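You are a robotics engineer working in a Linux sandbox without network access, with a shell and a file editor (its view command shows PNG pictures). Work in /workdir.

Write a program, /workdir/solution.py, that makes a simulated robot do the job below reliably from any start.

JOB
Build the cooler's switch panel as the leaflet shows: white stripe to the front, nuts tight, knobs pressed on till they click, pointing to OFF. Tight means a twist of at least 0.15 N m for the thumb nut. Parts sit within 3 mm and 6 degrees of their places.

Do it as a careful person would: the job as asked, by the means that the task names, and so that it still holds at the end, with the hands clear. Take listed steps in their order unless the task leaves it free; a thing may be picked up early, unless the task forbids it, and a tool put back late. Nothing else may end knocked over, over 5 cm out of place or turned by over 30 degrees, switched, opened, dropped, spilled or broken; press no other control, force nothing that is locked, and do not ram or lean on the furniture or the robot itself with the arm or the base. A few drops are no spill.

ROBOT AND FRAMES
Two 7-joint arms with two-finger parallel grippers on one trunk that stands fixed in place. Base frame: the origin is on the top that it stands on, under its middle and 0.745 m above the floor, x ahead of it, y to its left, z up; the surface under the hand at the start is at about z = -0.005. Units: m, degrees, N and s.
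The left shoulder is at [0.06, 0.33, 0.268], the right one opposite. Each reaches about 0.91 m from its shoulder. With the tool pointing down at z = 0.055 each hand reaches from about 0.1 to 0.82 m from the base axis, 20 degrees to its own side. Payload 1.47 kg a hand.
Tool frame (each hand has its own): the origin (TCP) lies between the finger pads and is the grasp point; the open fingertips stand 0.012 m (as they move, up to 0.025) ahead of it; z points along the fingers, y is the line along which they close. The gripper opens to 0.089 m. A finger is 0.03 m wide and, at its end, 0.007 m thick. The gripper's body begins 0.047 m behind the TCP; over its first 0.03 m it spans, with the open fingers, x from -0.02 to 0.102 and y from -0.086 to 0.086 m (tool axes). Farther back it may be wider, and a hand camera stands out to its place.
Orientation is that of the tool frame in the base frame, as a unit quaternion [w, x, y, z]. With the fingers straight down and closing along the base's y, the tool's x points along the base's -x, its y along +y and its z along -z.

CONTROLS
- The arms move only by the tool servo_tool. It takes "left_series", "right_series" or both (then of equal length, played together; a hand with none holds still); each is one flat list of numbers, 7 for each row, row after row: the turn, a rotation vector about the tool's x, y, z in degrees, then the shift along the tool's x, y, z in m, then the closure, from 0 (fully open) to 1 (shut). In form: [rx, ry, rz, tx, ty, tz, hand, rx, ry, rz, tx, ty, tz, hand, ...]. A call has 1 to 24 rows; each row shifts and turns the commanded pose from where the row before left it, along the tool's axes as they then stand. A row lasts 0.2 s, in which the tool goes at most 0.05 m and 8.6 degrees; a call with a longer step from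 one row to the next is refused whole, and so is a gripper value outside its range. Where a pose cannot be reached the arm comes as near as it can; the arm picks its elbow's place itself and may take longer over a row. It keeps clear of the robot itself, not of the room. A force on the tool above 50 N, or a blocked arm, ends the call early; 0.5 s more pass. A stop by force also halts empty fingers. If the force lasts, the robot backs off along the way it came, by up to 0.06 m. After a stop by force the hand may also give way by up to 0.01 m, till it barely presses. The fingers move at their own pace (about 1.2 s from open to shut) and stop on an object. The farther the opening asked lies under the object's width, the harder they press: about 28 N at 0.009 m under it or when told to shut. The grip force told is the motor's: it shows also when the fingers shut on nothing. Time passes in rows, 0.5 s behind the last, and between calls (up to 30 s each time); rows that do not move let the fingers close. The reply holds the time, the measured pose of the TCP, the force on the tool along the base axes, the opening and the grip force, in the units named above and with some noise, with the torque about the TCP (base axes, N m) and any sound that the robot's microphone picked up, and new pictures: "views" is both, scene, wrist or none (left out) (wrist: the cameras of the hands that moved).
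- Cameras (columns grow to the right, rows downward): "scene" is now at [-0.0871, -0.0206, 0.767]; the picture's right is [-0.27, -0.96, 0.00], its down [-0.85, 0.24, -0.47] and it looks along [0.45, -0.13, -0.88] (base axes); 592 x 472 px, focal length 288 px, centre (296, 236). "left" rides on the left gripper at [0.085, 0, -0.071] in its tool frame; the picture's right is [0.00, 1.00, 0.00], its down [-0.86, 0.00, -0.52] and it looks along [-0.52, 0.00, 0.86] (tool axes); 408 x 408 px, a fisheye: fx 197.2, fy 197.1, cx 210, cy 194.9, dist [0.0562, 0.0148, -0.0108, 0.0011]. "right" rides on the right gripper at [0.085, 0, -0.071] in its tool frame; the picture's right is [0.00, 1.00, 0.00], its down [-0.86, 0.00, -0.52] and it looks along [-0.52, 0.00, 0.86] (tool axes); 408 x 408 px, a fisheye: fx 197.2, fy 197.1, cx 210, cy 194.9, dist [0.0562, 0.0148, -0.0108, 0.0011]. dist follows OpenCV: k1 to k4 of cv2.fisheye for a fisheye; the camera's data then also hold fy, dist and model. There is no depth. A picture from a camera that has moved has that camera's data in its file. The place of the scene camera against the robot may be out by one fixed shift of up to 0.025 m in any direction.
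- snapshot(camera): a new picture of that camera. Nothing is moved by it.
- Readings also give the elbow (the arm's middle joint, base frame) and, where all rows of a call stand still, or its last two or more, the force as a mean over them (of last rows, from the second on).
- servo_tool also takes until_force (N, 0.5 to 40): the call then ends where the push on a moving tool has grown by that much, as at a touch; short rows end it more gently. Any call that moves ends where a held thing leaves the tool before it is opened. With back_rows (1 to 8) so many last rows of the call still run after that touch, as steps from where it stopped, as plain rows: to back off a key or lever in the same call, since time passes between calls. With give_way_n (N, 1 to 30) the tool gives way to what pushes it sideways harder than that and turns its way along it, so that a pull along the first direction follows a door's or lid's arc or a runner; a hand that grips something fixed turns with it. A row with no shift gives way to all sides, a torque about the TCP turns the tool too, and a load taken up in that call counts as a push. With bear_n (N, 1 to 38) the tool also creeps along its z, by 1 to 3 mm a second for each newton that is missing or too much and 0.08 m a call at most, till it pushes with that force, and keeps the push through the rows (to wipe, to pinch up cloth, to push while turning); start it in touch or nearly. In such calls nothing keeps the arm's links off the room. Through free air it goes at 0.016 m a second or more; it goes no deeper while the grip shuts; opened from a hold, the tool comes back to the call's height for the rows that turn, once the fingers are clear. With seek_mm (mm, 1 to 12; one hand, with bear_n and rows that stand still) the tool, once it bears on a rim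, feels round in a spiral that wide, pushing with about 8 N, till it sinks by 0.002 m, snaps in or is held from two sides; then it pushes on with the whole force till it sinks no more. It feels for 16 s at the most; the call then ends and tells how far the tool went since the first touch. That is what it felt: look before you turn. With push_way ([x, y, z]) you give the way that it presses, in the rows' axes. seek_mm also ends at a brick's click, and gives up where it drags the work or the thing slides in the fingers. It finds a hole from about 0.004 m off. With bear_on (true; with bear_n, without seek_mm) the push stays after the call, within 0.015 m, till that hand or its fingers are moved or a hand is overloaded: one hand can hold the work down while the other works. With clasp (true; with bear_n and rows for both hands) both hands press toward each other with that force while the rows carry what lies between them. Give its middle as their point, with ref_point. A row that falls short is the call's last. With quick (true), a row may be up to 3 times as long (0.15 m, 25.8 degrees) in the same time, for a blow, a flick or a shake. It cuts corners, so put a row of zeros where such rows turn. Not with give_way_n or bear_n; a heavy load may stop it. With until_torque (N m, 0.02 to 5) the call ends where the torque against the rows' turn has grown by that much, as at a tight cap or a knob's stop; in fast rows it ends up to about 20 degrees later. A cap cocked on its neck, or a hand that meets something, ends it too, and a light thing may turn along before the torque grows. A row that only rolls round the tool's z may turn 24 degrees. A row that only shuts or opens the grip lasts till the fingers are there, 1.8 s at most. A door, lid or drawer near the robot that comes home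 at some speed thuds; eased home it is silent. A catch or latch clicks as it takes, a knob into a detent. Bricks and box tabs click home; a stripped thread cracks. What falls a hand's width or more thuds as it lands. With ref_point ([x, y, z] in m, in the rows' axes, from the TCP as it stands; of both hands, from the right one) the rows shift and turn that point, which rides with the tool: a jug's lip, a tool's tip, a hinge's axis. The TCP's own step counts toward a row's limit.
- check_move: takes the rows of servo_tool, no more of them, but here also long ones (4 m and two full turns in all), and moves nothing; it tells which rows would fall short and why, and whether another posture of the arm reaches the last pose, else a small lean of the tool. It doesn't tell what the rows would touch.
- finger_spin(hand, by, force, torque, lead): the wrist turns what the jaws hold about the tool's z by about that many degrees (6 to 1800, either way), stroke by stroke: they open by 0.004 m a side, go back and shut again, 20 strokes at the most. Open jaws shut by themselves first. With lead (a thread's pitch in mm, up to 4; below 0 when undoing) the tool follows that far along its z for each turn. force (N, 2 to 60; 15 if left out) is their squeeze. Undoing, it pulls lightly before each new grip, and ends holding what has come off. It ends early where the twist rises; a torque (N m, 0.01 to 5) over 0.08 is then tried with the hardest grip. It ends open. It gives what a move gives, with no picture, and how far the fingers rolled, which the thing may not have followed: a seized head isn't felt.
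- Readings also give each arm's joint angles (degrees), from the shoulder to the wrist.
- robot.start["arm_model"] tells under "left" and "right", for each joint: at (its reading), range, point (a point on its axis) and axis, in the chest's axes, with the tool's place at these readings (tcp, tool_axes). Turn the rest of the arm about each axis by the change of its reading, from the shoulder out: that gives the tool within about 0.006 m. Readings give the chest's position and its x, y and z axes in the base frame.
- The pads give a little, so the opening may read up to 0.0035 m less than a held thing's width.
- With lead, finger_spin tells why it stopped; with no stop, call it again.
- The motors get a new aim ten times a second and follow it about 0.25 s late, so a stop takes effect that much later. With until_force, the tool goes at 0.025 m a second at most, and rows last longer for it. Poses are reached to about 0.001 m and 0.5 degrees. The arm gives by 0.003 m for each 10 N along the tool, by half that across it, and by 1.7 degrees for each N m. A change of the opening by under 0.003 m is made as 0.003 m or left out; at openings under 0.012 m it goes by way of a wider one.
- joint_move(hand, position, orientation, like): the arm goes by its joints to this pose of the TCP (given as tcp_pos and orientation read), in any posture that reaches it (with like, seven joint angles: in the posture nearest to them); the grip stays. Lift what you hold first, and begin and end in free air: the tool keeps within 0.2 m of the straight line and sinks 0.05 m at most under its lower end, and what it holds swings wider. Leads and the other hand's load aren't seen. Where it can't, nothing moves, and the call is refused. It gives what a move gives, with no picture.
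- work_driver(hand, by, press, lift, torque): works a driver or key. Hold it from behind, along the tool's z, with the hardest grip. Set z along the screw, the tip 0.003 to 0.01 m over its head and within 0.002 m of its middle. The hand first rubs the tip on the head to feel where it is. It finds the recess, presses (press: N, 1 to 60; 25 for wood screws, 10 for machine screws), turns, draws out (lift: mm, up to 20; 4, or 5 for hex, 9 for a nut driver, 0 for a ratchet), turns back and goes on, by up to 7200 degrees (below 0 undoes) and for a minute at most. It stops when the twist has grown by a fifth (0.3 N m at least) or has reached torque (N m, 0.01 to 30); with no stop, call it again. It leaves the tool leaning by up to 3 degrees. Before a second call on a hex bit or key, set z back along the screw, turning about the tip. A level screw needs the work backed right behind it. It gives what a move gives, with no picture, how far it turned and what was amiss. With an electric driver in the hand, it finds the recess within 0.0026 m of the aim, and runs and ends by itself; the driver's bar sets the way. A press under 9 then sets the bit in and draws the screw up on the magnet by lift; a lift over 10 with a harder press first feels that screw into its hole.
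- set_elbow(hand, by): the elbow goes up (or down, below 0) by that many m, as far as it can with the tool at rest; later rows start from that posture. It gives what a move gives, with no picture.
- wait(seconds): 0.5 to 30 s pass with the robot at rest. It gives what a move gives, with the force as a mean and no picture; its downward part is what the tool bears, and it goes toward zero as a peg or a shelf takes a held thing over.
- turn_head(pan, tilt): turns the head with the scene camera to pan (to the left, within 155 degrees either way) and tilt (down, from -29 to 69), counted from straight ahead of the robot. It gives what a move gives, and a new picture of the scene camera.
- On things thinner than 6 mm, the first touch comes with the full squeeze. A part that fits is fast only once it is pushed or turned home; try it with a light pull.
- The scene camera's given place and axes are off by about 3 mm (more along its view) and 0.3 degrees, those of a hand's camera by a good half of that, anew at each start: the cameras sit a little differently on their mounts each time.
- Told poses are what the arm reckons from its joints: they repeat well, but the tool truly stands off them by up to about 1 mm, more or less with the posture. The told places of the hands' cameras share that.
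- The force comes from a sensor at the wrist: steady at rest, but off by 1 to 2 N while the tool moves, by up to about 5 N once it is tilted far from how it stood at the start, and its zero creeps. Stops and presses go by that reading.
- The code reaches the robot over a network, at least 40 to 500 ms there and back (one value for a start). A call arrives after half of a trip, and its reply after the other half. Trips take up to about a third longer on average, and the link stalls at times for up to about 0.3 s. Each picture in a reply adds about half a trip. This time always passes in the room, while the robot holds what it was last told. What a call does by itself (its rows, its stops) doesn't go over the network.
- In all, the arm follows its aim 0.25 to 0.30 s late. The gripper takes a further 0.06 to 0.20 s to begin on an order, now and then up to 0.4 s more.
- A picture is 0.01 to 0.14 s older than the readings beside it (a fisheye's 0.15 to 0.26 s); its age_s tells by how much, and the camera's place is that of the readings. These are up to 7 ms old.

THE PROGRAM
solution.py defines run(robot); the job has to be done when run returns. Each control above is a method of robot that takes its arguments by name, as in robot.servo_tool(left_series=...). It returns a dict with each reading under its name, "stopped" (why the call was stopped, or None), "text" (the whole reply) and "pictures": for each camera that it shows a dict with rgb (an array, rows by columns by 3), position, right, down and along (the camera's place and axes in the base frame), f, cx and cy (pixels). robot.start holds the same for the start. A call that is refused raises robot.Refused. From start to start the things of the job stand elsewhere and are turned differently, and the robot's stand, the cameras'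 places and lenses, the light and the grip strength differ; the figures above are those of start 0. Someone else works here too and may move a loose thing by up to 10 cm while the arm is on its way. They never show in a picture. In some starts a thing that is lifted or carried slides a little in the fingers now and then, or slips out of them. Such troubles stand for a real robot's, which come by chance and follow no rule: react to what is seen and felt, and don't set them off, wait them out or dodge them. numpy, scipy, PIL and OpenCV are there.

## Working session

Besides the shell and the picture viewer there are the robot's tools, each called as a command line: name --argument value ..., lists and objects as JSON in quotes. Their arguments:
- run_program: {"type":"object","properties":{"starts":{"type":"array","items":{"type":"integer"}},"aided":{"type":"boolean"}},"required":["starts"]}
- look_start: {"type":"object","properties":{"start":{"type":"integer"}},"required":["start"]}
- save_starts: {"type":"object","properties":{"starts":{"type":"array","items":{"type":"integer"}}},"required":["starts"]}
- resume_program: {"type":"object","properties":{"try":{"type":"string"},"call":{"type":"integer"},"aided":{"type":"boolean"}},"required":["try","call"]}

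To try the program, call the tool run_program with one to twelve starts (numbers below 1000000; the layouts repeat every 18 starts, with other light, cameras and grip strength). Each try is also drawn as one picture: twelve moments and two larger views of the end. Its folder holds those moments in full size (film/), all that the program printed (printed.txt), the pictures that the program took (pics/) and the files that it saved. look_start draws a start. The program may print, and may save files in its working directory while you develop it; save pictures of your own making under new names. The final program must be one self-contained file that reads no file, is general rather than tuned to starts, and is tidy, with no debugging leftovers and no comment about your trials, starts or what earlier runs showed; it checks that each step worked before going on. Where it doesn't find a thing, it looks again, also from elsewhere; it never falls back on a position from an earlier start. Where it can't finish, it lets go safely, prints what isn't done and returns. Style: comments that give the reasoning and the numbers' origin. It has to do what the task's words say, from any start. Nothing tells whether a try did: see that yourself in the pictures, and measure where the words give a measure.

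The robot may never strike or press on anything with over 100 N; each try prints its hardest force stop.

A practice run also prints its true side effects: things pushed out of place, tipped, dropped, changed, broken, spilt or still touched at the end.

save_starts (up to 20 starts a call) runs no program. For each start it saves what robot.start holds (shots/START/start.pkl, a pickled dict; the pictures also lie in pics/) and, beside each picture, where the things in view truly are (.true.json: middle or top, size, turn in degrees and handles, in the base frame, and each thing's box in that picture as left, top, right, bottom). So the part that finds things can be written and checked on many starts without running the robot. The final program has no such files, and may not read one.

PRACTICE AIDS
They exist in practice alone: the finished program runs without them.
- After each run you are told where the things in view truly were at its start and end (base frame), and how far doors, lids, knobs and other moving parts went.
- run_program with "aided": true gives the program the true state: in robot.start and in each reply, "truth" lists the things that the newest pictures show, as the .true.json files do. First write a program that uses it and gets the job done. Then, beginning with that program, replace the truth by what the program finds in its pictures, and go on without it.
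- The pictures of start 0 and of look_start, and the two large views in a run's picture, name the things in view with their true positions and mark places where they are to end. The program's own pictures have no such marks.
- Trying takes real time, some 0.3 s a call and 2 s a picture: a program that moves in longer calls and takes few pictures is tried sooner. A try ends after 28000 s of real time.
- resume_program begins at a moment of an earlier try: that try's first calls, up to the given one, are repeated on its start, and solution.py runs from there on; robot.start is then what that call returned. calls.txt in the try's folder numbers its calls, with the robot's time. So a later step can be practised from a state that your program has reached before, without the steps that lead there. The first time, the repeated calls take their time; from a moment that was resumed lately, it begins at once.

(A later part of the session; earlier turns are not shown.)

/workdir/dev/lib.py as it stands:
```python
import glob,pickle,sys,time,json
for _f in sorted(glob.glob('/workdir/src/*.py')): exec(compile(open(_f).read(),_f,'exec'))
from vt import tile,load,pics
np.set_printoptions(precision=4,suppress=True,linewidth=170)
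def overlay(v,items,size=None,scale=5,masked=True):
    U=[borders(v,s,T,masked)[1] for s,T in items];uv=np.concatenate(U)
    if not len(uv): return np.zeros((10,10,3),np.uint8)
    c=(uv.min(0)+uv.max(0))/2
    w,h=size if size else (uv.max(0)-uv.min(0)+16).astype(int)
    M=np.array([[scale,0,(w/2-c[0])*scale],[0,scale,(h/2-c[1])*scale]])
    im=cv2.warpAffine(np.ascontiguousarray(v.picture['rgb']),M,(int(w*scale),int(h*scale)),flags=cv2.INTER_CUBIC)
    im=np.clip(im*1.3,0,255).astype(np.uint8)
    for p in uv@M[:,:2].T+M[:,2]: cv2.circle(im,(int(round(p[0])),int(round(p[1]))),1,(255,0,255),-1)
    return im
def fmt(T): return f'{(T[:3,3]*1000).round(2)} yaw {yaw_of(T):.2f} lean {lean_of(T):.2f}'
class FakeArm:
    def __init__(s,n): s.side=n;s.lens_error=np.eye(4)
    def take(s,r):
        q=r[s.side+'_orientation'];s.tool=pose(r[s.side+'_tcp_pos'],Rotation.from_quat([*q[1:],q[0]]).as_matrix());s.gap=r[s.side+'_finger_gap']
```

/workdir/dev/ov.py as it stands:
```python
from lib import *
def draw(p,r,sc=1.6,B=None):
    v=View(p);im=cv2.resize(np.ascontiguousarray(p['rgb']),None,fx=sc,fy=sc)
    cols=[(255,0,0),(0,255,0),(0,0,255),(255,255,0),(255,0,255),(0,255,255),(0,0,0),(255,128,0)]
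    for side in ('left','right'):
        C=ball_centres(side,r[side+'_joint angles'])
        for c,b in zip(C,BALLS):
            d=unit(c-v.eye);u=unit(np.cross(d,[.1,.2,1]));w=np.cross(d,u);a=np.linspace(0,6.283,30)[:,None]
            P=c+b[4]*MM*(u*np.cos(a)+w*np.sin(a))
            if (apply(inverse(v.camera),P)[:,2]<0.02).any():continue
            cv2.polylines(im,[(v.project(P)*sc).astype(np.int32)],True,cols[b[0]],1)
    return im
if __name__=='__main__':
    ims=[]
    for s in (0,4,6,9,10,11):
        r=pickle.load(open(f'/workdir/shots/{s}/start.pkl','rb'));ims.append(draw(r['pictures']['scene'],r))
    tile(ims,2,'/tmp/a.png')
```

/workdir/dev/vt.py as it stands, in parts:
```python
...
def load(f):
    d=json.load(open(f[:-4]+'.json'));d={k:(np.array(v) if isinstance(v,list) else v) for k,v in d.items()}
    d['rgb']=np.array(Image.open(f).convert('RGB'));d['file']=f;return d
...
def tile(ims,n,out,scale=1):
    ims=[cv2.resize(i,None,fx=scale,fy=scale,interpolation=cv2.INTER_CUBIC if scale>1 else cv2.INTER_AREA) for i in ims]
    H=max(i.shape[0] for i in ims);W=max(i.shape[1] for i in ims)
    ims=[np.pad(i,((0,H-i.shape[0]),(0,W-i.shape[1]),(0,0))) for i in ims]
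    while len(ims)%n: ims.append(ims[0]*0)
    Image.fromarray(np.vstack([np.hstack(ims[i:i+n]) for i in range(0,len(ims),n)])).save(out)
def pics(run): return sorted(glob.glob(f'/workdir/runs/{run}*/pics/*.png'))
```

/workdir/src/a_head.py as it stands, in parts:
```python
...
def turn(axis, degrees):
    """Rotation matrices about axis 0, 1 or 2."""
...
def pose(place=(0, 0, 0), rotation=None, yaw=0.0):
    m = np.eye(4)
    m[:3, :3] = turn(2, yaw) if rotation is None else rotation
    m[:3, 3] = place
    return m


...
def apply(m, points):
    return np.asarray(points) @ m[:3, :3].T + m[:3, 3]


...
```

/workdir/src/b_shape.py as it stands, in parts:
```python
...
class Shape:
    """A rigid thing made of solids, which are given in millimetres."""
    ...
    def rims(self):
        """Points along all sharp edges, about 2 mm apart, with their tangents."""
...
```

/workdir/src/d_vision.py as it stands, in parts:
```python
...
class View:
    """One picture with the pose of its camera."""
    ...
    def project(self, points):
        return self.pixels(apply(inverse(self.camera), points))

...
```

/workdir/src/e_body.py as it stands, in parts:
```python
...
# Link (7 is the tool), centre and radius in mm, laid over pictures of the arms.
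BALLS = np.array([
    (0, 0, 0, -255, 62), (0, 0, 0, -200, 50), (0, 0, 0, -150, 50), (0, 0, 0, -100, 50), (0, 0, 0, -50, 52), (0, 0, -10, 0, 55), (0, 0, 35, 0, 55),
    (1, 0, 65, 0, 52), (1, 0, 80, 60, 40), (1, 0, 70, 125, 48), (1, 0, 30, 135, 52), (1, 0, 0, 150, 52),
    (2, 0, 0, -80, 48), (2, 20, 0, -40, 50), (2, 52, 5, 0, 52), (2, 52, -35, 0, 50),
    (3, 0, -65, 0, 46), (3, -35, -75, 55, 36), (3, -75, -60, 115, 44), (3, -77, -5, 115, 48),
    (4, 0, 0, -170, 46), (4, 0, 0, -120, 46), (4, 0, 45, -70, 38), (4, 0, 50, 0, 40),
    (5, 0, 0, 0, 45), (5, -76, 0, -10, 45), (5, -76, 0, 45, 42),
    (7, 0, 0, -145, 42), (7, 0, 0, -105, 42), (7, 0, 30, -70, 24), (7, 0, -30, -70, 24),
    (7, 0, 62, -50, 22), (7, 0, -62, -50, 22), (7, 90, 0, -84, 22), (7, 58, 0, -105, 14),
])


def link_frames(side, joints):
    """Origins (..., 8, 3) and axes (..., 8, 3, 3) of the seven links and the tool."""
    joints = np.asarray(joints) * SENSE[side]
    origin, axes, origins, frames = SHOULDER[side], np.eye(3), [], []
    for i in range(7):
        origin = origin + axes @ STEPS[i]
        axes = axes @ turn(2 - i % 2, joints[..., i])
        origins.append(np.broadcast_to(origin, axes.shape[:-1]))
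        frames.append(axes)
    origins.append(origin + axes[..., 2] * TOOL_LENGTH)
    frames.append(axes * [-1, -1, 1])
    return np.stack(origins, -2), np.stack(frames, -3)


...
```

View /tmp/a.png

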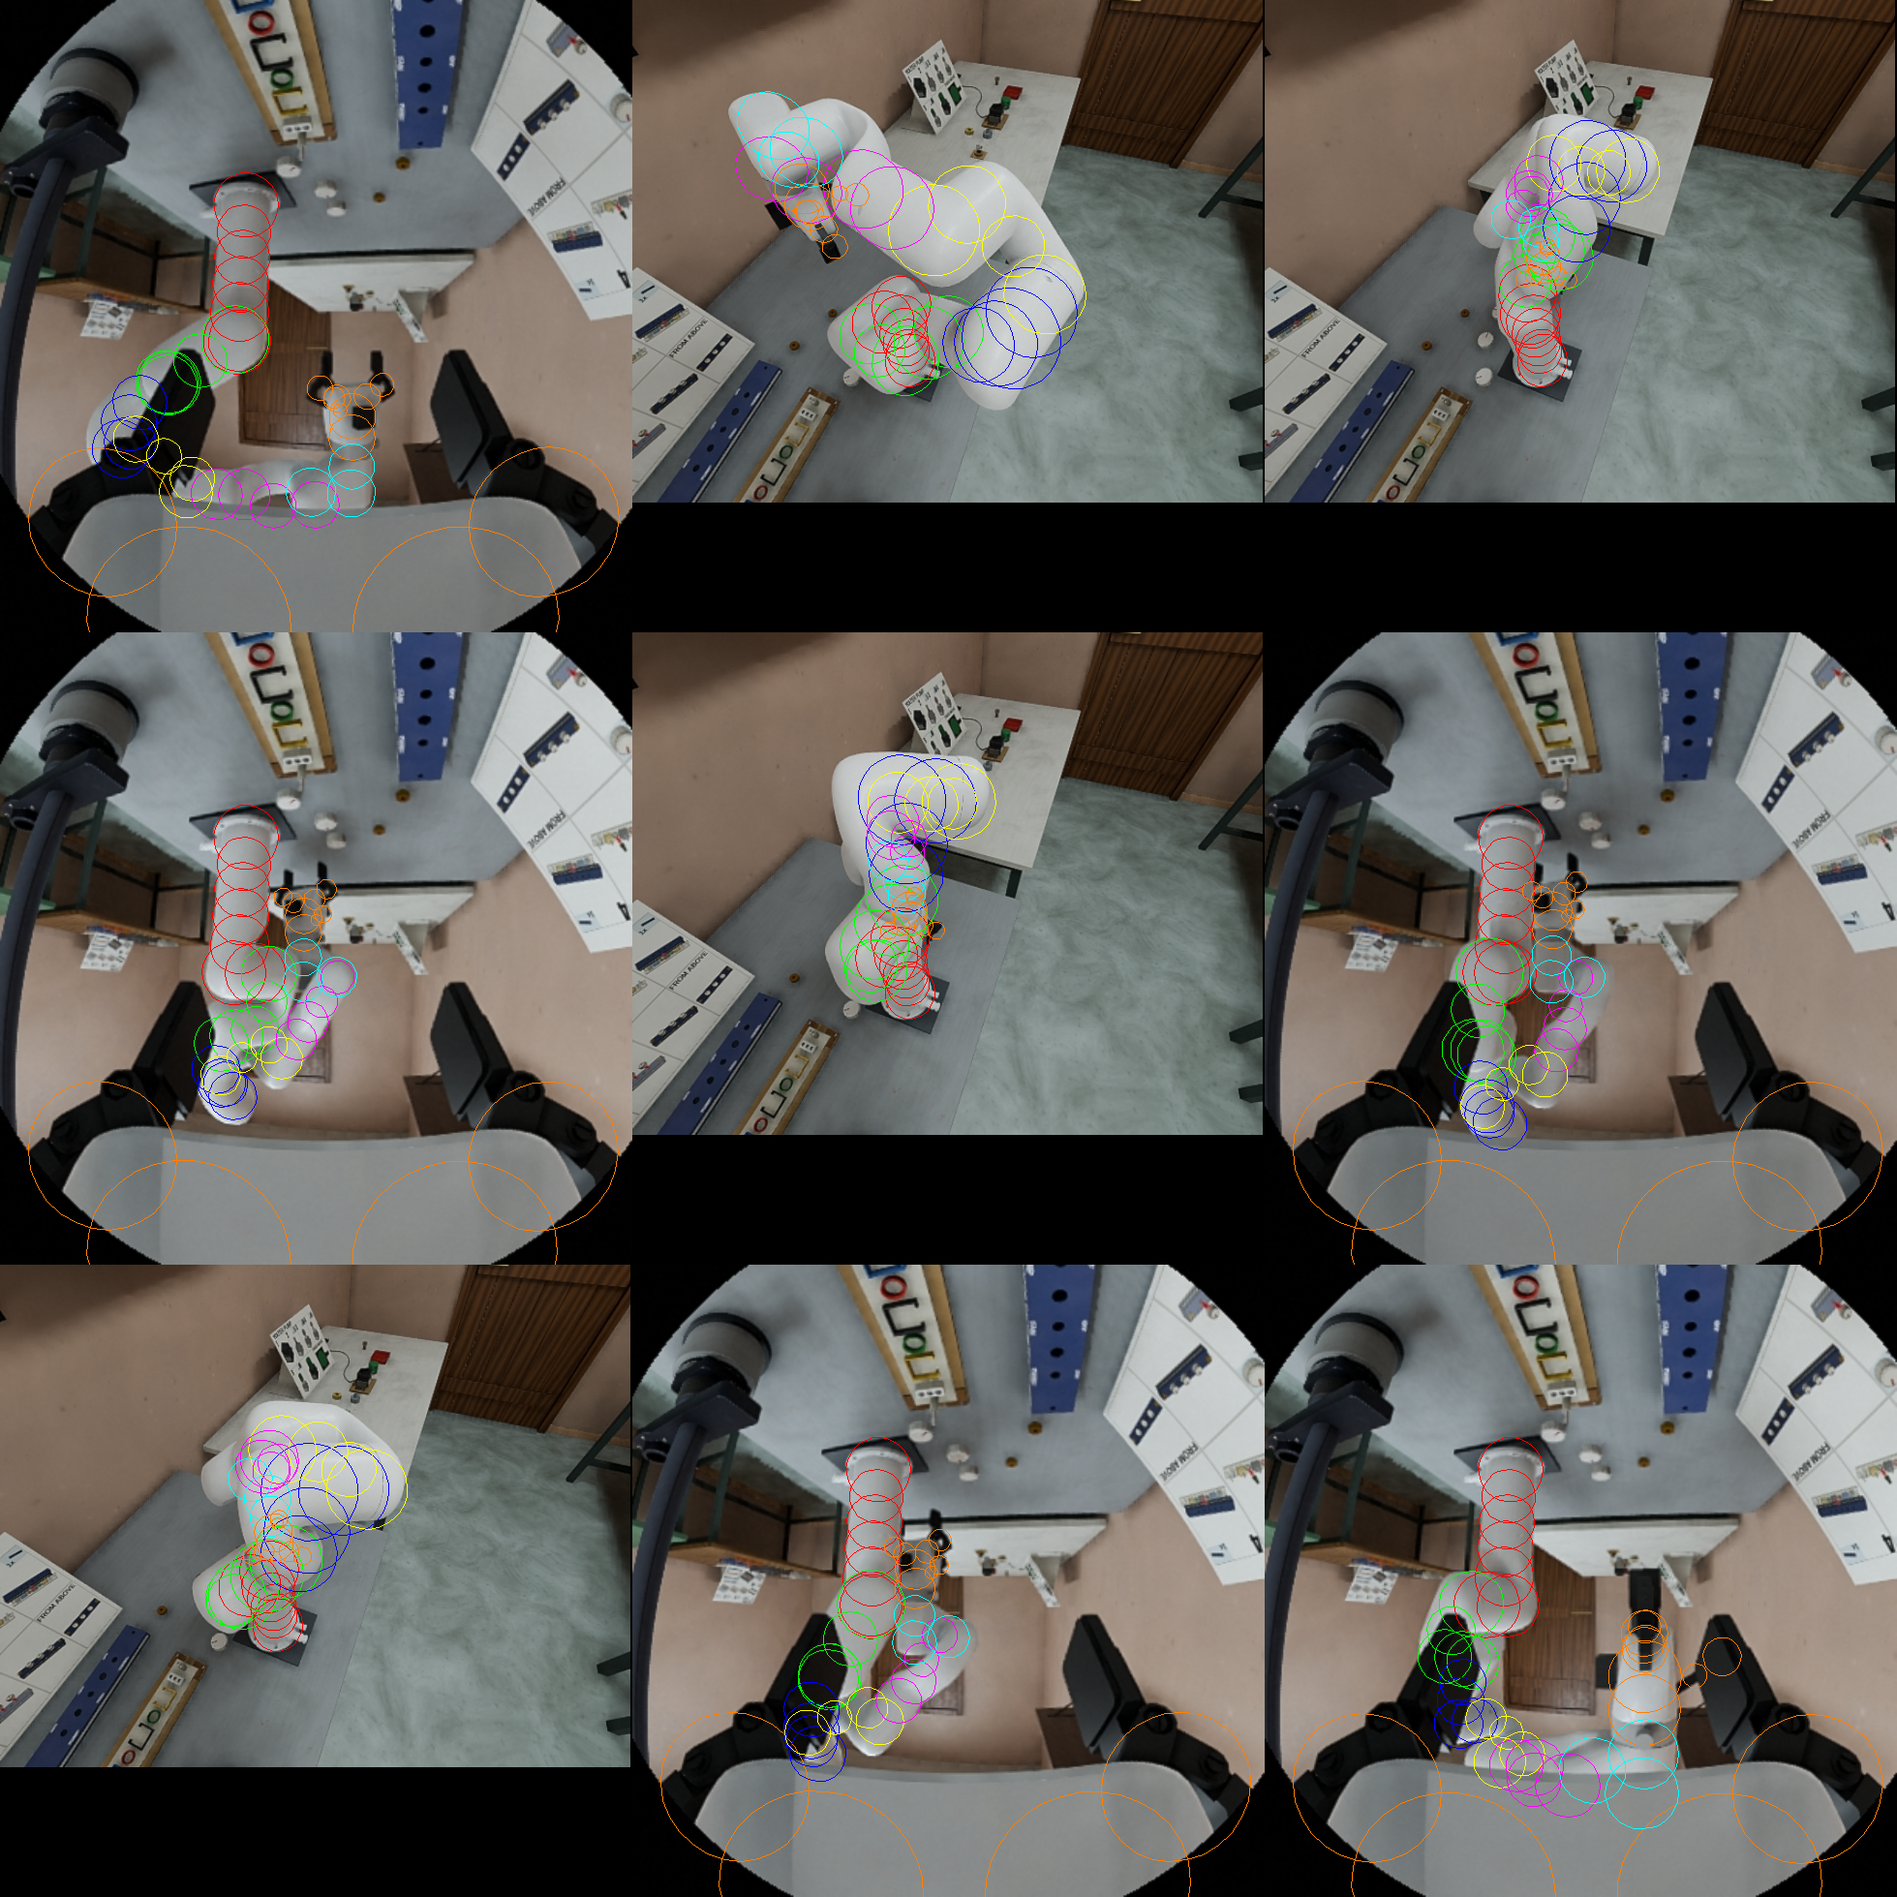

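View /tmp/b.png

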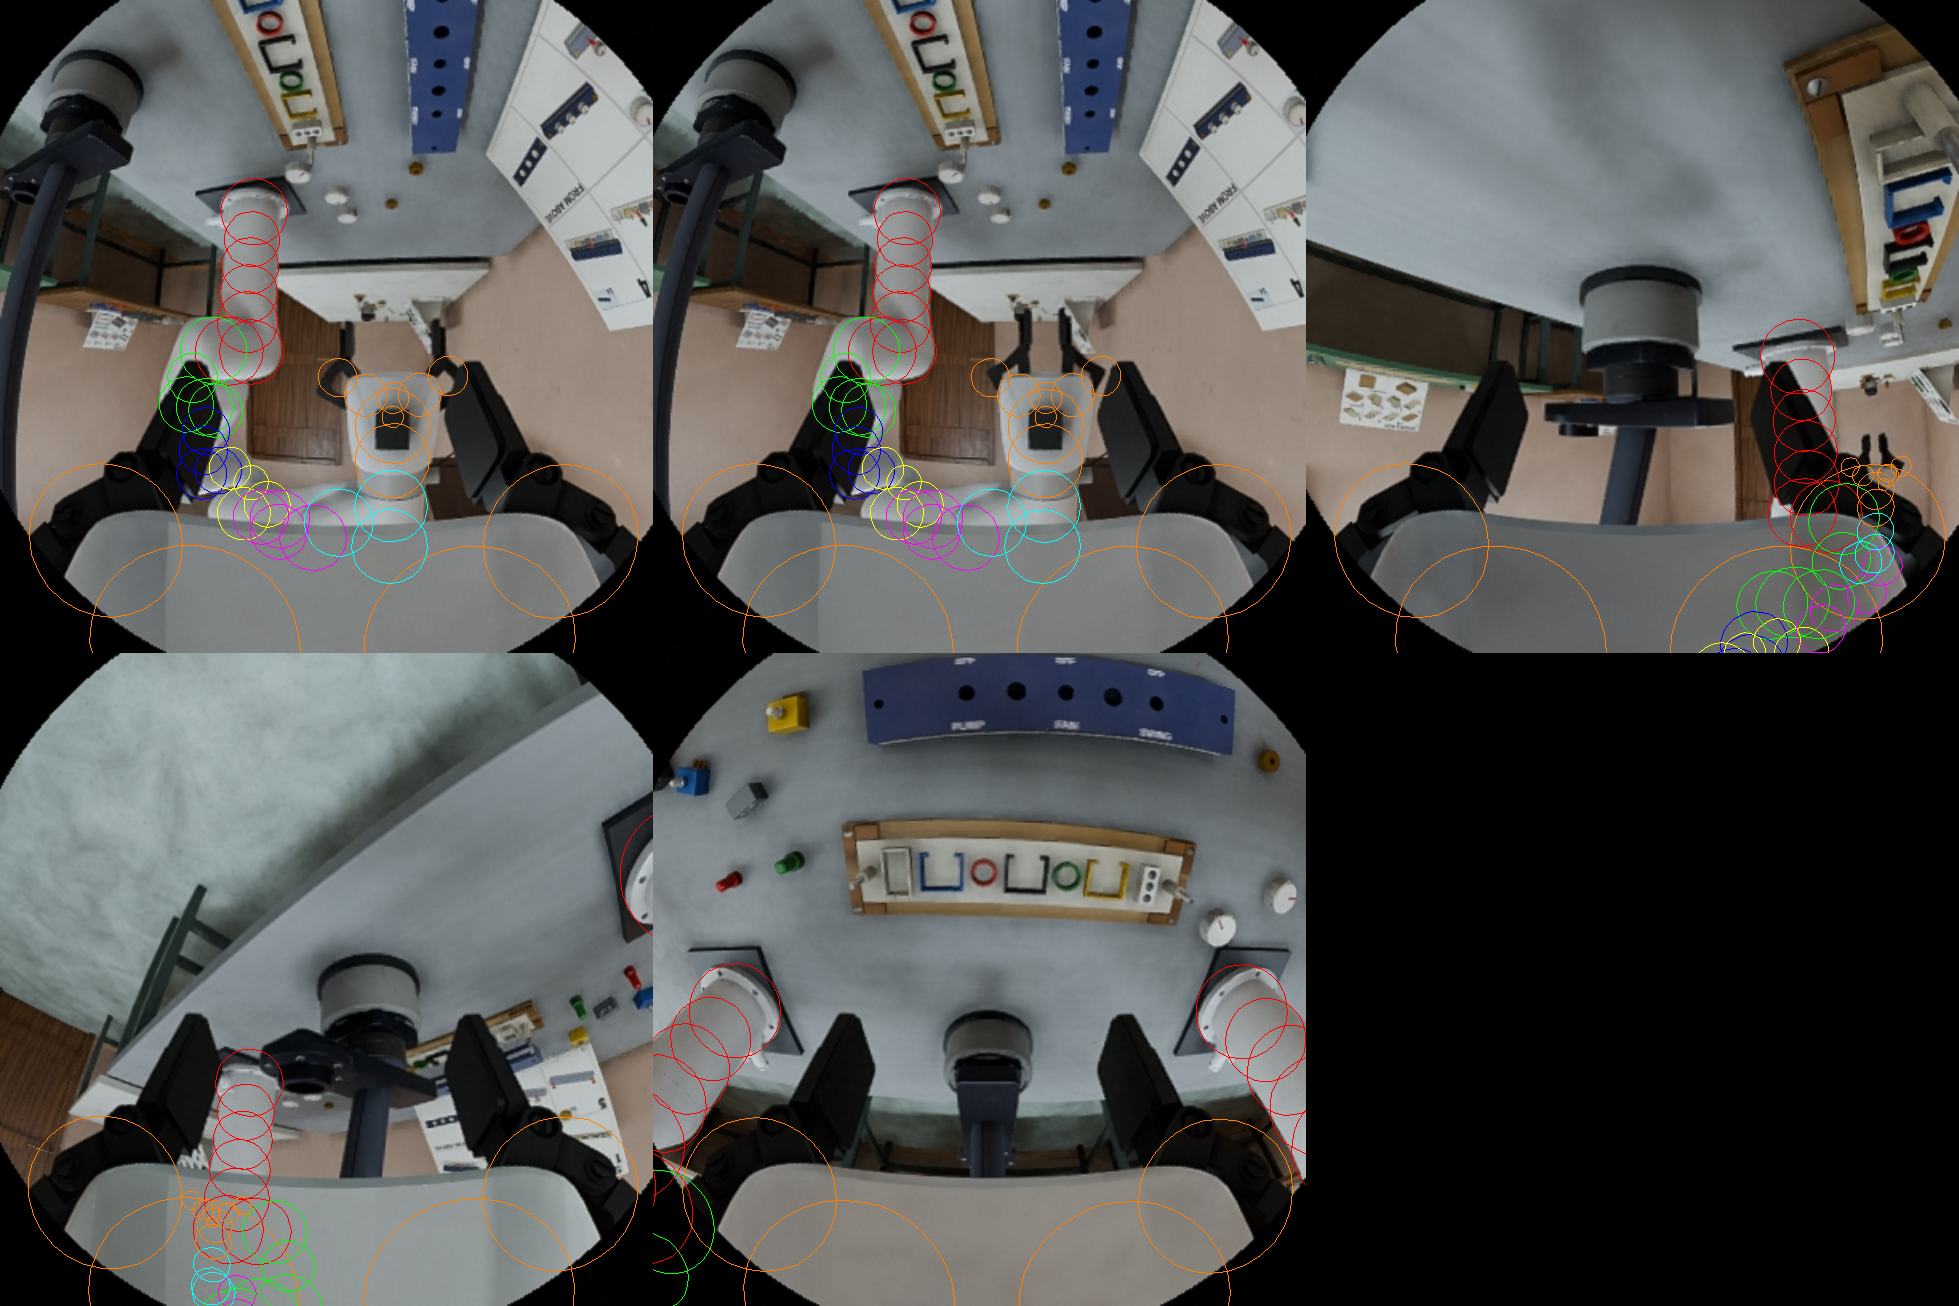

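```bash
cd /workdir; python - <<'E'
s=open('src/e_body.py').read()
a=s.index('BALLS = np.array');b=s.index('def link_frames')
s=s[:a]+'''BALLS = np.array([
    (0, 0, 0, -255, 62), (0, 0, 0, -200, 48), (0, 0, 0, -150, 48), (0, 0, 0, -100, 50), (0, 0, 0, -50, 52),
    (0, 0, -15, 0, 55), (0, 0, 30, 0, 55),
    (1, 0, 70, 0, 54), (1, 0, 82, 60, 40), (1, 0, 72, 125, 50), (1, 0, 30, 135, 52), (1, 0, 0, 150, 52),
    (2, 0, 0, -80, 48), (2, 20, 0, -40, 50), (2, 52, 25, 0, 52), (2, 52, -25, 0, 50),
    (3, 0, -62, 0, 46), (3, -35, -70, 55, 36), (3, -75, -58, 115, 44), (3, -77, 0, 108, 50),
    (4, 0, 0, -175, 46), (4, 0, 0, -125, 46), (4, 0, -48, -70, 38), (4, 0, -55, 0, 40),
    (5, 0, 0, 0, 45), (5, -76, 0, -22, 46), (5, -76, 0, 15, 44), (5, -76, 0, 55, 42),
    (7, 0, 0, -145, 42), (7, 0, 0, -110, 42), (7, -38, 0, -97, 24), (7, 0, 30, -70, 24), (7, 0, -30, -70, 24),
    (7, 90, 0, -86, 23), (7, 58, 0, -108, 14),
])
PILLAR = Shape(box('slate', -80, 80, -80, 80, -15, 3), cyl('white', 64, 0, 22), cyl('white', 48, 0, 260),
               box('white', -105, 0, -28, 28, 15, 50))
MAST = Shape(cyl('grey', 45, -15, 45), cyl('black', 38, 45, 85), box('black', -70, 66, -22, 22, 85, 104),
             cyl('black', 29, 85, 112, x=-62))
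POLE = Shape(box('black', -16, 16, -16, 16, 0, 660), box('black', -60, 110, -80, 80, 590, 760))
POLE_POSE = pose([0, 0, 0.1], turn(1, -12))


'''+s[b:]
open('src/e_body.py','w').write(s)
E
cd dev; cat > t5.py <<'E'
from ov import *
log=pickle.load(open(glob.glob('../runs/009*/log.pkl')[0],'rb'))
P=[log[i]['pictures']['left'] for i in (0,-3,-2,-1)]+[load(f) for f in pics('004') if any(k in f for k in ('013','024','026','029','000_scene'))]
ims=[]
for p in P:
    v=View(p);sc=1.6 if 'dist' in p else 1.1;im=np.clip(cv2.resize(np.ascontiguousarray(p['rgb']),None,fx=sc,fy=sc)**0.7*5.5,0,255).astype(np.uint8)
    for S,T,c in ((MAST,np.eye(4),(255,0,0)),(POLE,POLE_POSE,(0,255,0)),(PILLAR,pose([.06,.33,0]),(255,255,0)),(PILLAR,pose([.06,-.33,0]),(255,255,0))):
        for u in v.project(apply(T,S.rims()[0]))*sc:
            if abs(u).max()<2000: cv2.circle(im,(int(u[0]),int(u[1])),1,c,-1)
    ims.append(im)
tile(ims,3,'/tmp/a.png')
for s in range(0,18,3):
    r=pickle.load(open(f'/workdir/shots/{s}/start.pkl','rb'));print(r['pictures']['scene']['position'],r['head pan, tilt'])
for f in pics('004'):
    if 'scene' in f: print(load(f)['position'],load(f)['along'])
E
python t5.py
```

```text
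[-0.0871 -0.0206  0.767 ] [-15.8, 62.2]
[-0.0883 -0.0214  0.7661] [-16.7, 62.8]
[-0.0842  0.0214  0.7695] [15.7, 60.3]
[-0.0892  0.046   0.7751] [33.0, 56.4]
[-0.0837 -0.0113  0.7681] [-8.4, 61.3]
[-0.0867  0.0081  0.7653] [6.3, 63.5]
[-0.0949  0.0001  0.759 ] [ 0.3643  0.0003 -0.9313]
[-0.1141  0.0461  0.7589] [ 0.2568  0.2575 -0.9315]
[-0.1599  0.0931  0.785 ] [ 0.0012  0.6435 -0.7655]
[-0.1599 -0.0932  0.785 ] [ 0.0013 -0.6438 -0.7652]
[-0.2286  0.0397  0.7699] [-0.4337  0.2507 -0.8655]
```

View /tmp/a.png

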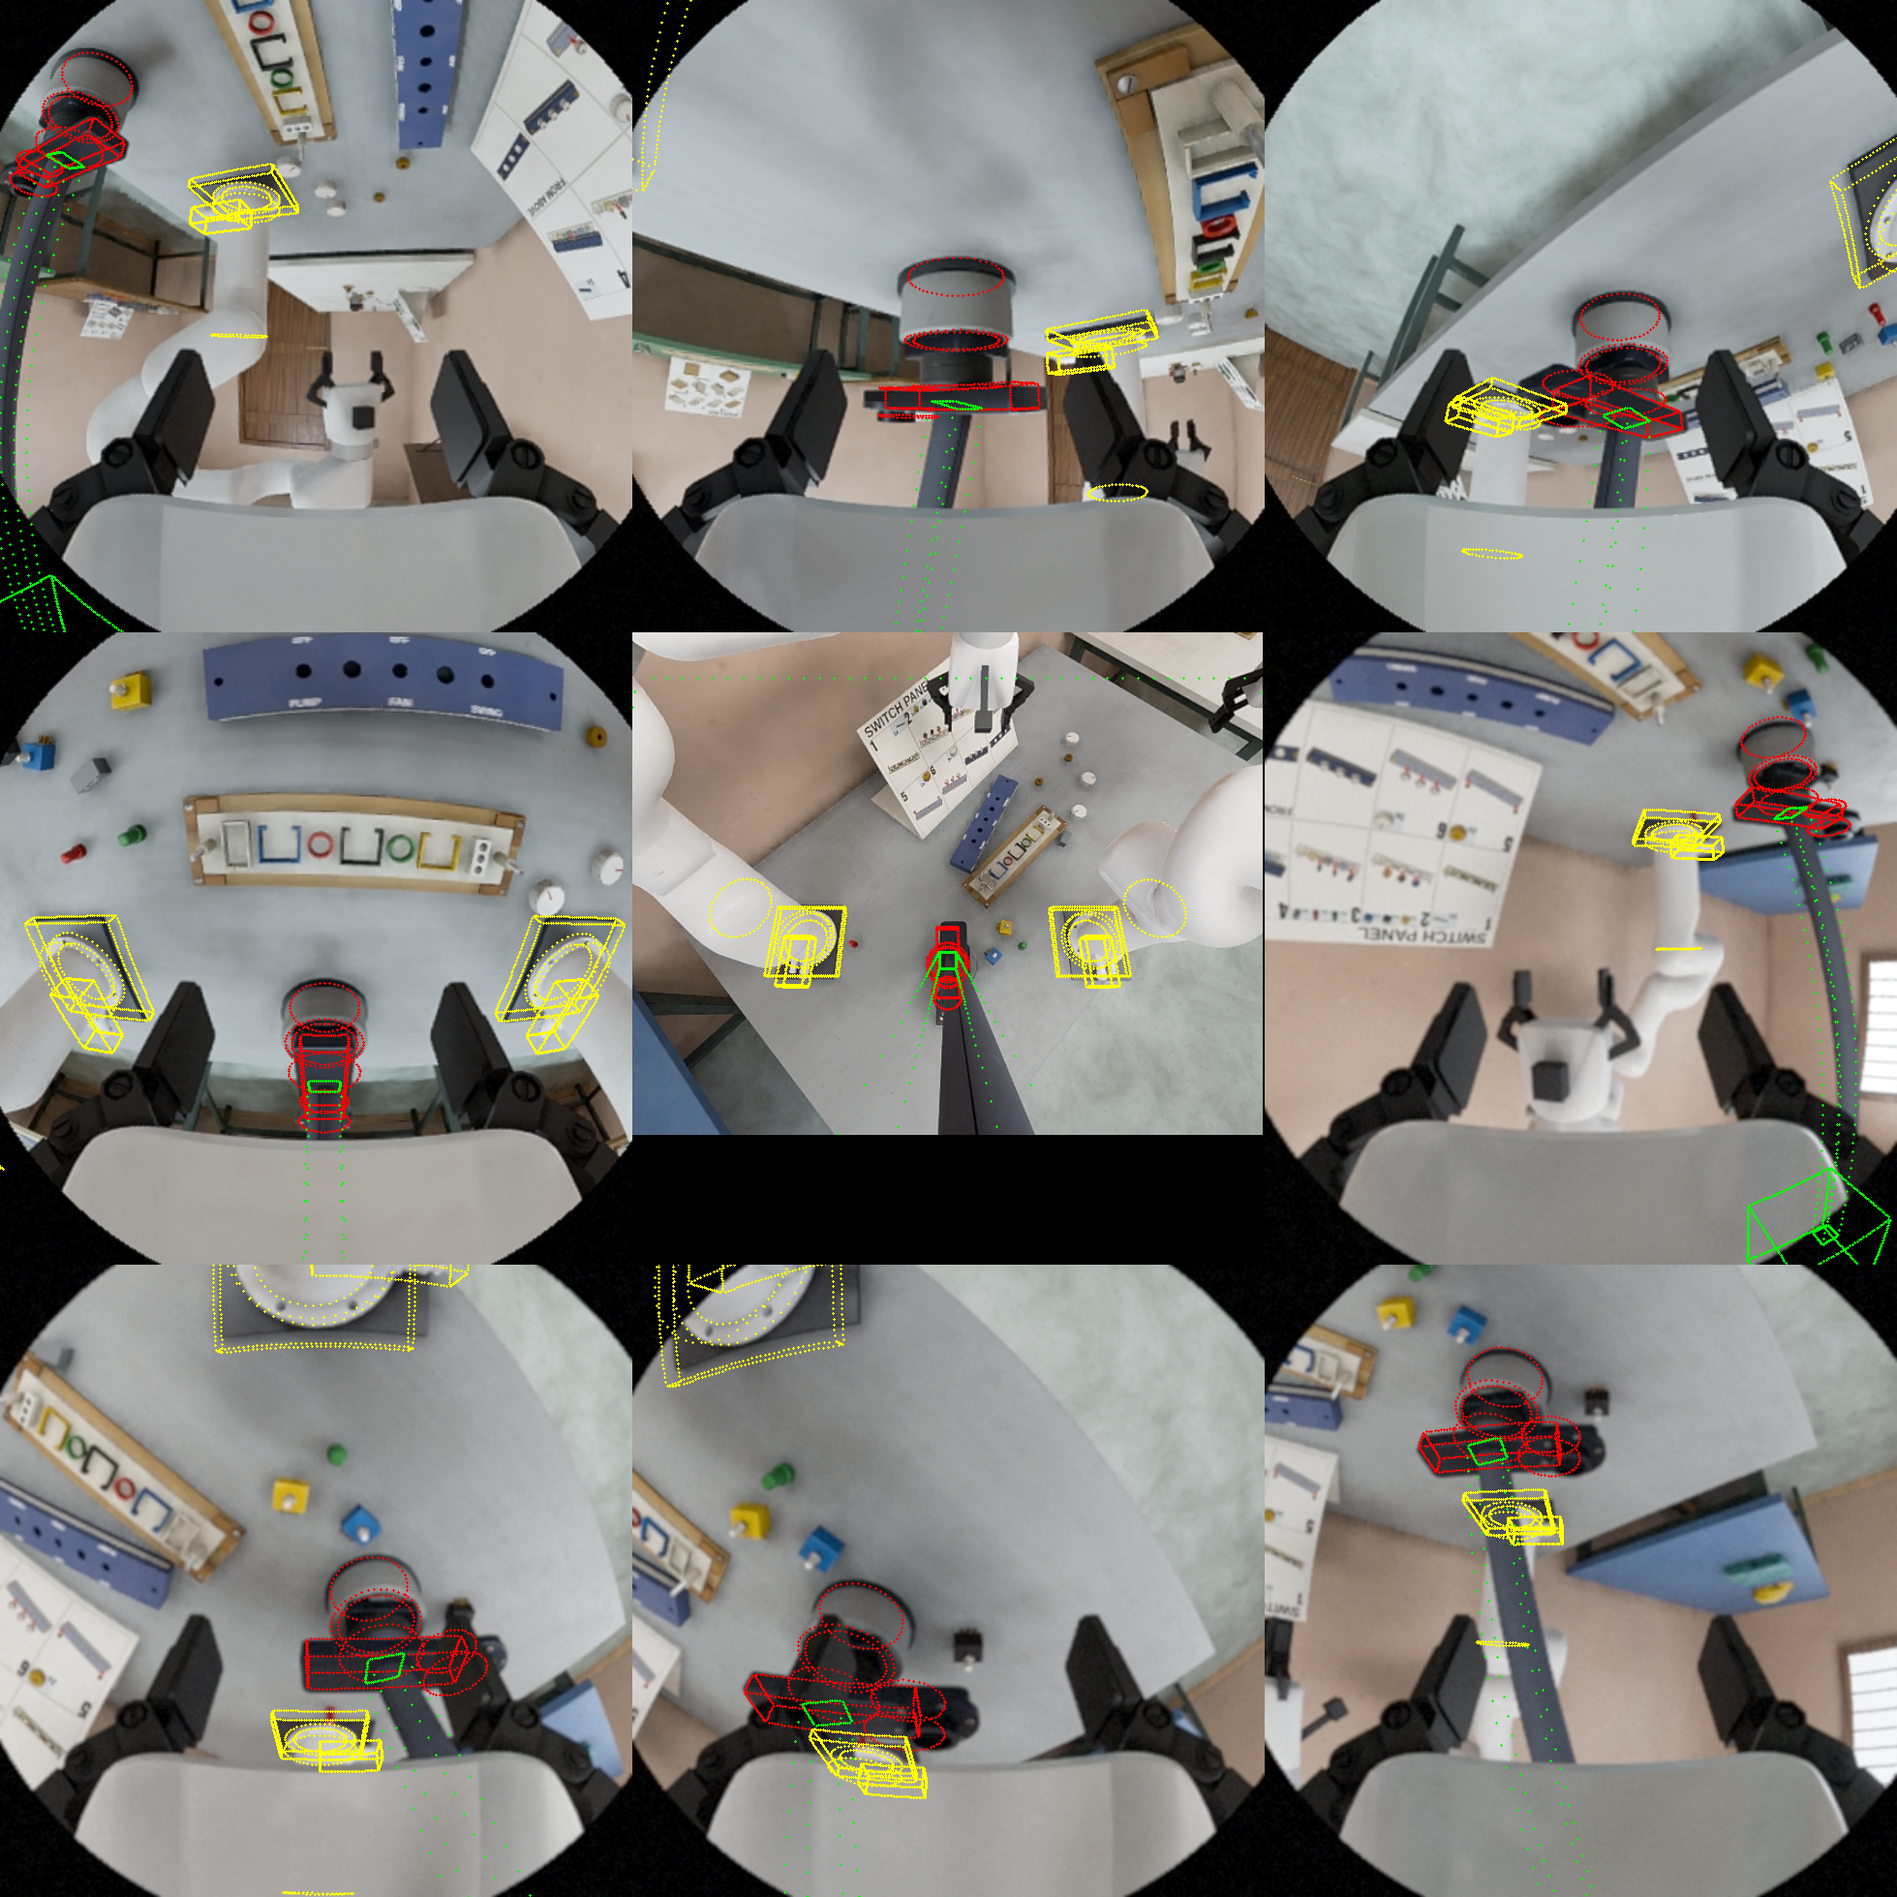

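```bash
cd /workdir; python - <<'E'
s=open('src/e_body.py').read()
s=s.replace("box('slate', -80, 80, -80, 80, -15, 3)","box('slate', -92, 80, -76, 76, -15, 2)")
s=s.replace("cyl('grey', 45, -15, 45), cyl('black', 38, 45, 85), box('black', -70, 66, -22, 22, 85, 104),\n             cyl('black', 29, 85, 112, x=-62))","cyl('grey', 54, -15, 48), cyl('black', 44, 48, 85), box('black', -70, 68, -23, 23, 85, 104),\n             cyl('black', 36, 88, 114, x=-78))")
s=s.replace("turn(1, -12)","turn(1, -14)").replace("box('black', -60, 110, -80, 80, 590, 760)","box('black', -100, 120, -110, 110, 640, 800)")
open('src/e_body.py','w').write(s)
E
grep -n -A70 'nut hover' runs/008*/printed.txt | grep -v '^[0-9]*-right \(go\|jm\|grip\)' | cut -c1-420 | head -64; grep -n spin runs/008*/calls.txt
```

```text
105:nut hover 205.7 [-0.2  0.1  5.7] yaw -120.0 F [0.2, 0.1, 0.2] T [-0.03, 0.04, 0.0] 0.0215 28.4 []
106- touch 208.5 [ -0.   -0.5 -12.6] yaw -120.0 F [0.9, -0.1, 0.7] T [0.01, 0.14, -0.01] 0.0215 28.2 ['stopped in row 11 (right hand): ']
107- bear 210.3 [  0.1  -0.3 -12.7] yaw -120.0 F [-0.3, -1.1, 3.6] T [-0.02, 0.13, 0.0] 0.0215 27.4 []
108- spin 259.9 [  0.2   0.8 -15.3] yaw -120.7 F [0.2, 0.0, 0.1] T [-0.01, 0.04, 0.0] 0.0325 0.1 ['fingers rolled: 720.0', 'strokes: 6']
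109-[([0.211, -0.169, 0.039], 71.0, 0, [0.032, 0.046], {}), ([0.308, -0.38, -0.002], 3.0, 0, [-0.009, 0.005], {})]
110- spin 322.8 [ -0.4   1.9 -18.1] yaw 129.4 F [0.2, 0.0, 0.1] T [0.0, 0.05, 0.01] 0.0325 0.1 ['fingers rolled: 1010.0', 'strokes: 7']
111-[([0.211, -0.169, 0.036], 144.0, 0, [0.029, 0.043], {}), ([0.308, -0.38, -0.002], 3.0, 0, [-0.009, 0.005], {})]
112- spin 367.4 [ -1.2   0.4 -20.2] yaw -78.1 F [0.2, 0.1, 0.1] T [-0.02, 0.05, 0.0] 0.0325 0.0 ['fingers rolled: 428.0', 'strokes: 5', 'stopped: the twist at the wrist rose to the torque asked for']
113-[([0.209, -0.169, 0.035], 57.0, 0, [0.028, 0.042], {}), ([0.308, -0.38, -0.002], 3.0, 0, [-0.009, 0.005], {})]
121:nut hover 384.1 [ 0.8 -0.2  6.1] yaw -119.7 F [0.0, -0.1, -0.4] T [0.0, 0.02, 0.0] 0.022 27.6 []
122- touch 385.7 [ 1.6 -0.1 -0.2] yaw -119.7 F [0.4, 0.0, 0.6] T [-0.02, 0.08, 0.01] 0.022 26.9 ['stopped in row 6 (right hand): ']
123- bear 387.5 [ 1.7  0.1 -0.2] yaw -119.7 F [-0.3, -1.4, 4.2] T [-0.07, 0.06, 0.01] 0.022 28.1 []
124- spin 436.9 [ 0.9  0.5 -9.5] yaw -120.1 F [0.1, -0.1, -0.5] T [0.01, 0.02, 0.0] 0.0339 0.1 ['fingers rolled: 720.0', 'strokes: 6']
125-[([0.21, -0.169, 0.035], 57.0, 0, [0.028, 0.042], {}), ([0.219, 0.105, 0.039], 61.0, 0, [0.032, 0.046], {})]
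126- spin 499.8 [ -0.2   0.9 -12.2] yaw 89.2 F [0.5, 0.1, -0.3] T [-0.01, 0.08, -0.01] 0.0328 0.1 ['fingers rolled: 1050.0', 'strokes: 7']
127-[([0.209, -0.169, 0.035], 57.0, 0, [0.028, 0.042], {}), ([0.218, 0.105, 0.036], 92.0, 0, [0.029, 0.043], {})]
128- spin 554.6 [  0.2  -0.1 -13.8] yaw -57.6 F [0.3, -0.3, -0.2] T [0.04, 0.07, -0.01] 0.0336 0.0 ['fingers rolled: 557.0', 'strokes: 6', 'stopped: the twist at the wrist rose to the torque asked for']
129-[([0.211, -0.17, 0.035], 57.0, 0, [0.028, 0.042], {}), ([0.219, 0.104, 0.035], -102.0, 0, [0.028, 0.042], {})]
139-knob hover 574.0 [0.2 0.1 6.5] yaw -98.0 F [0.3, -0.1, 0.2] T [0.02, 0.07, -0.01] 0.0 17.3 []
140- touch 575.9 [ 0.1 -0.  -3.4] yaw -98.0 F [0.5, -0.3, 0.2] T [0.06, 0.09, -0.01] 0.0 21.9 ['stopped in row 7 (right hand): ']
141- bear 577.6 [ 0.4  0.6 -3.3] yaw -98.0 F [-1.2, 0.6, 4.5] T [-0.01, 0.14, -0.01] 0.0 22.2 []
142- bear 579.5 [ 0.9  1.  -3.5] yaw -98.0 F [-2.5, -1.5, 11.1] T [-0.01, 0.15, -0.02] 0.0 21.8 []
143- bear 581.3 [ 1.   2.  -3.7] yaw -98.0 F [-2.6, -4.2, 19.7] T [-0.13, 0.14, -0.02] 0.0 22.4 []
144- bear 583.1 [ 1.3  2.6 -3.7] yaw -98.0 F [-5.6, -4.8, 27.6] T [-0.18, 0.2, -0.05] 0.0 22.5 []
145- bear 584.8 [ 1.3  3.3 -3.8] yaw -98.0 F [-8.5, -8.3, 37.9] T [-0.28, 0.26, -0.03] 0.0 22.0 []
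146- ease 585.6 [ 1.3  2.4 -3.7] yaw -97.9 F [-0.8, -0.2, 11.4] T [-0.04, 0.05, -0.01] 0.0 21.8 []
149-[([0.167, -0.25, 0.0], -49.0, 0, [-0.009, 0.009], {}), ([0.212, -0.332, 0.0], -174.0, 0, [-0.009, 0.009], {}), ([0.22, -0.415, 0.0], -95.0, 0, [-0.009, 0.009], {})]
157-knob hover 608.4 [ 0.7 -0.3  6.6] yaw 153.2 F [0.2, 0.0, 0.0] T [-0.01, 0.05, -0.02] 0.0377 27.8 []
158- touch 611.4 [  0.6  -0.1 -13.3] yaw 153.2 F [0.5, -0.1, 0.6] T [0.0, 0.1, -0.01] 0.0377 28.1 ['stopped in row 12 (right hand): ']
159- bear 613.2 [  1.4   0.6 -13.6] yaw 153.2 F [0.0, 0.1, 4.2] T [-0.05, 0.09, -0.01] 0.0377 28.0 []
160- bear 615.0 [  1.3   1.3 -13.9] yaw 153.2 F [0.2, -2.7, 10.8] T [-0.14, 0.1, -0.01] 0.0377 27.6 []
161- bear 616.8 [  1.4   1.3 -14.8] yaw 153.2 F [-1.2, -6.5, 19.9] T [-0.26, 0.18, 0.0] 0.0377 28.1 ['heard: snap']
162- bear 618.5 [  1.7   1.4 -14.8] yaw 153.2 F [-2.7, -10.1, 29.0] T [-0.36, 0.24, 0.0] 0.0377 27.9 []
163- bear 620.3 [  2.    1.3 -17.5] yaw 153.2 F [-4.3, -13.7, 36.4] T [-0.41, 0.26, 0.03] 0.0377 28.3 []
164- ease 621.1 [  1.9   1.1 -17.3] yaw 153.2 F [0.0, -3.2, 12.9] T [-0.18, 0.14, 0.0] 0.0377 27.9 []
167-[([0.167, -0.25, 0.0], -49.0, 0, [-0.009, 0.009], {}), ([0.212, -0.332, 0.0], -174.0, 0, [-0.009, 0.009], {}), ([0.218, 0.041, 0.04], -102.0, 0, [0.031, 0.049], {})]
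168-                                                                                                                                                                                                                                                                                                                                                                                                                                
137:137 259.9 s finger_spin
139:139 322.8 s finger_spin
141:141 367.4 s finger_spin
158:158 436.9 s finger_spin
160:160 499.8 s finger_spin
162:162 554.6 s finger_spin
```

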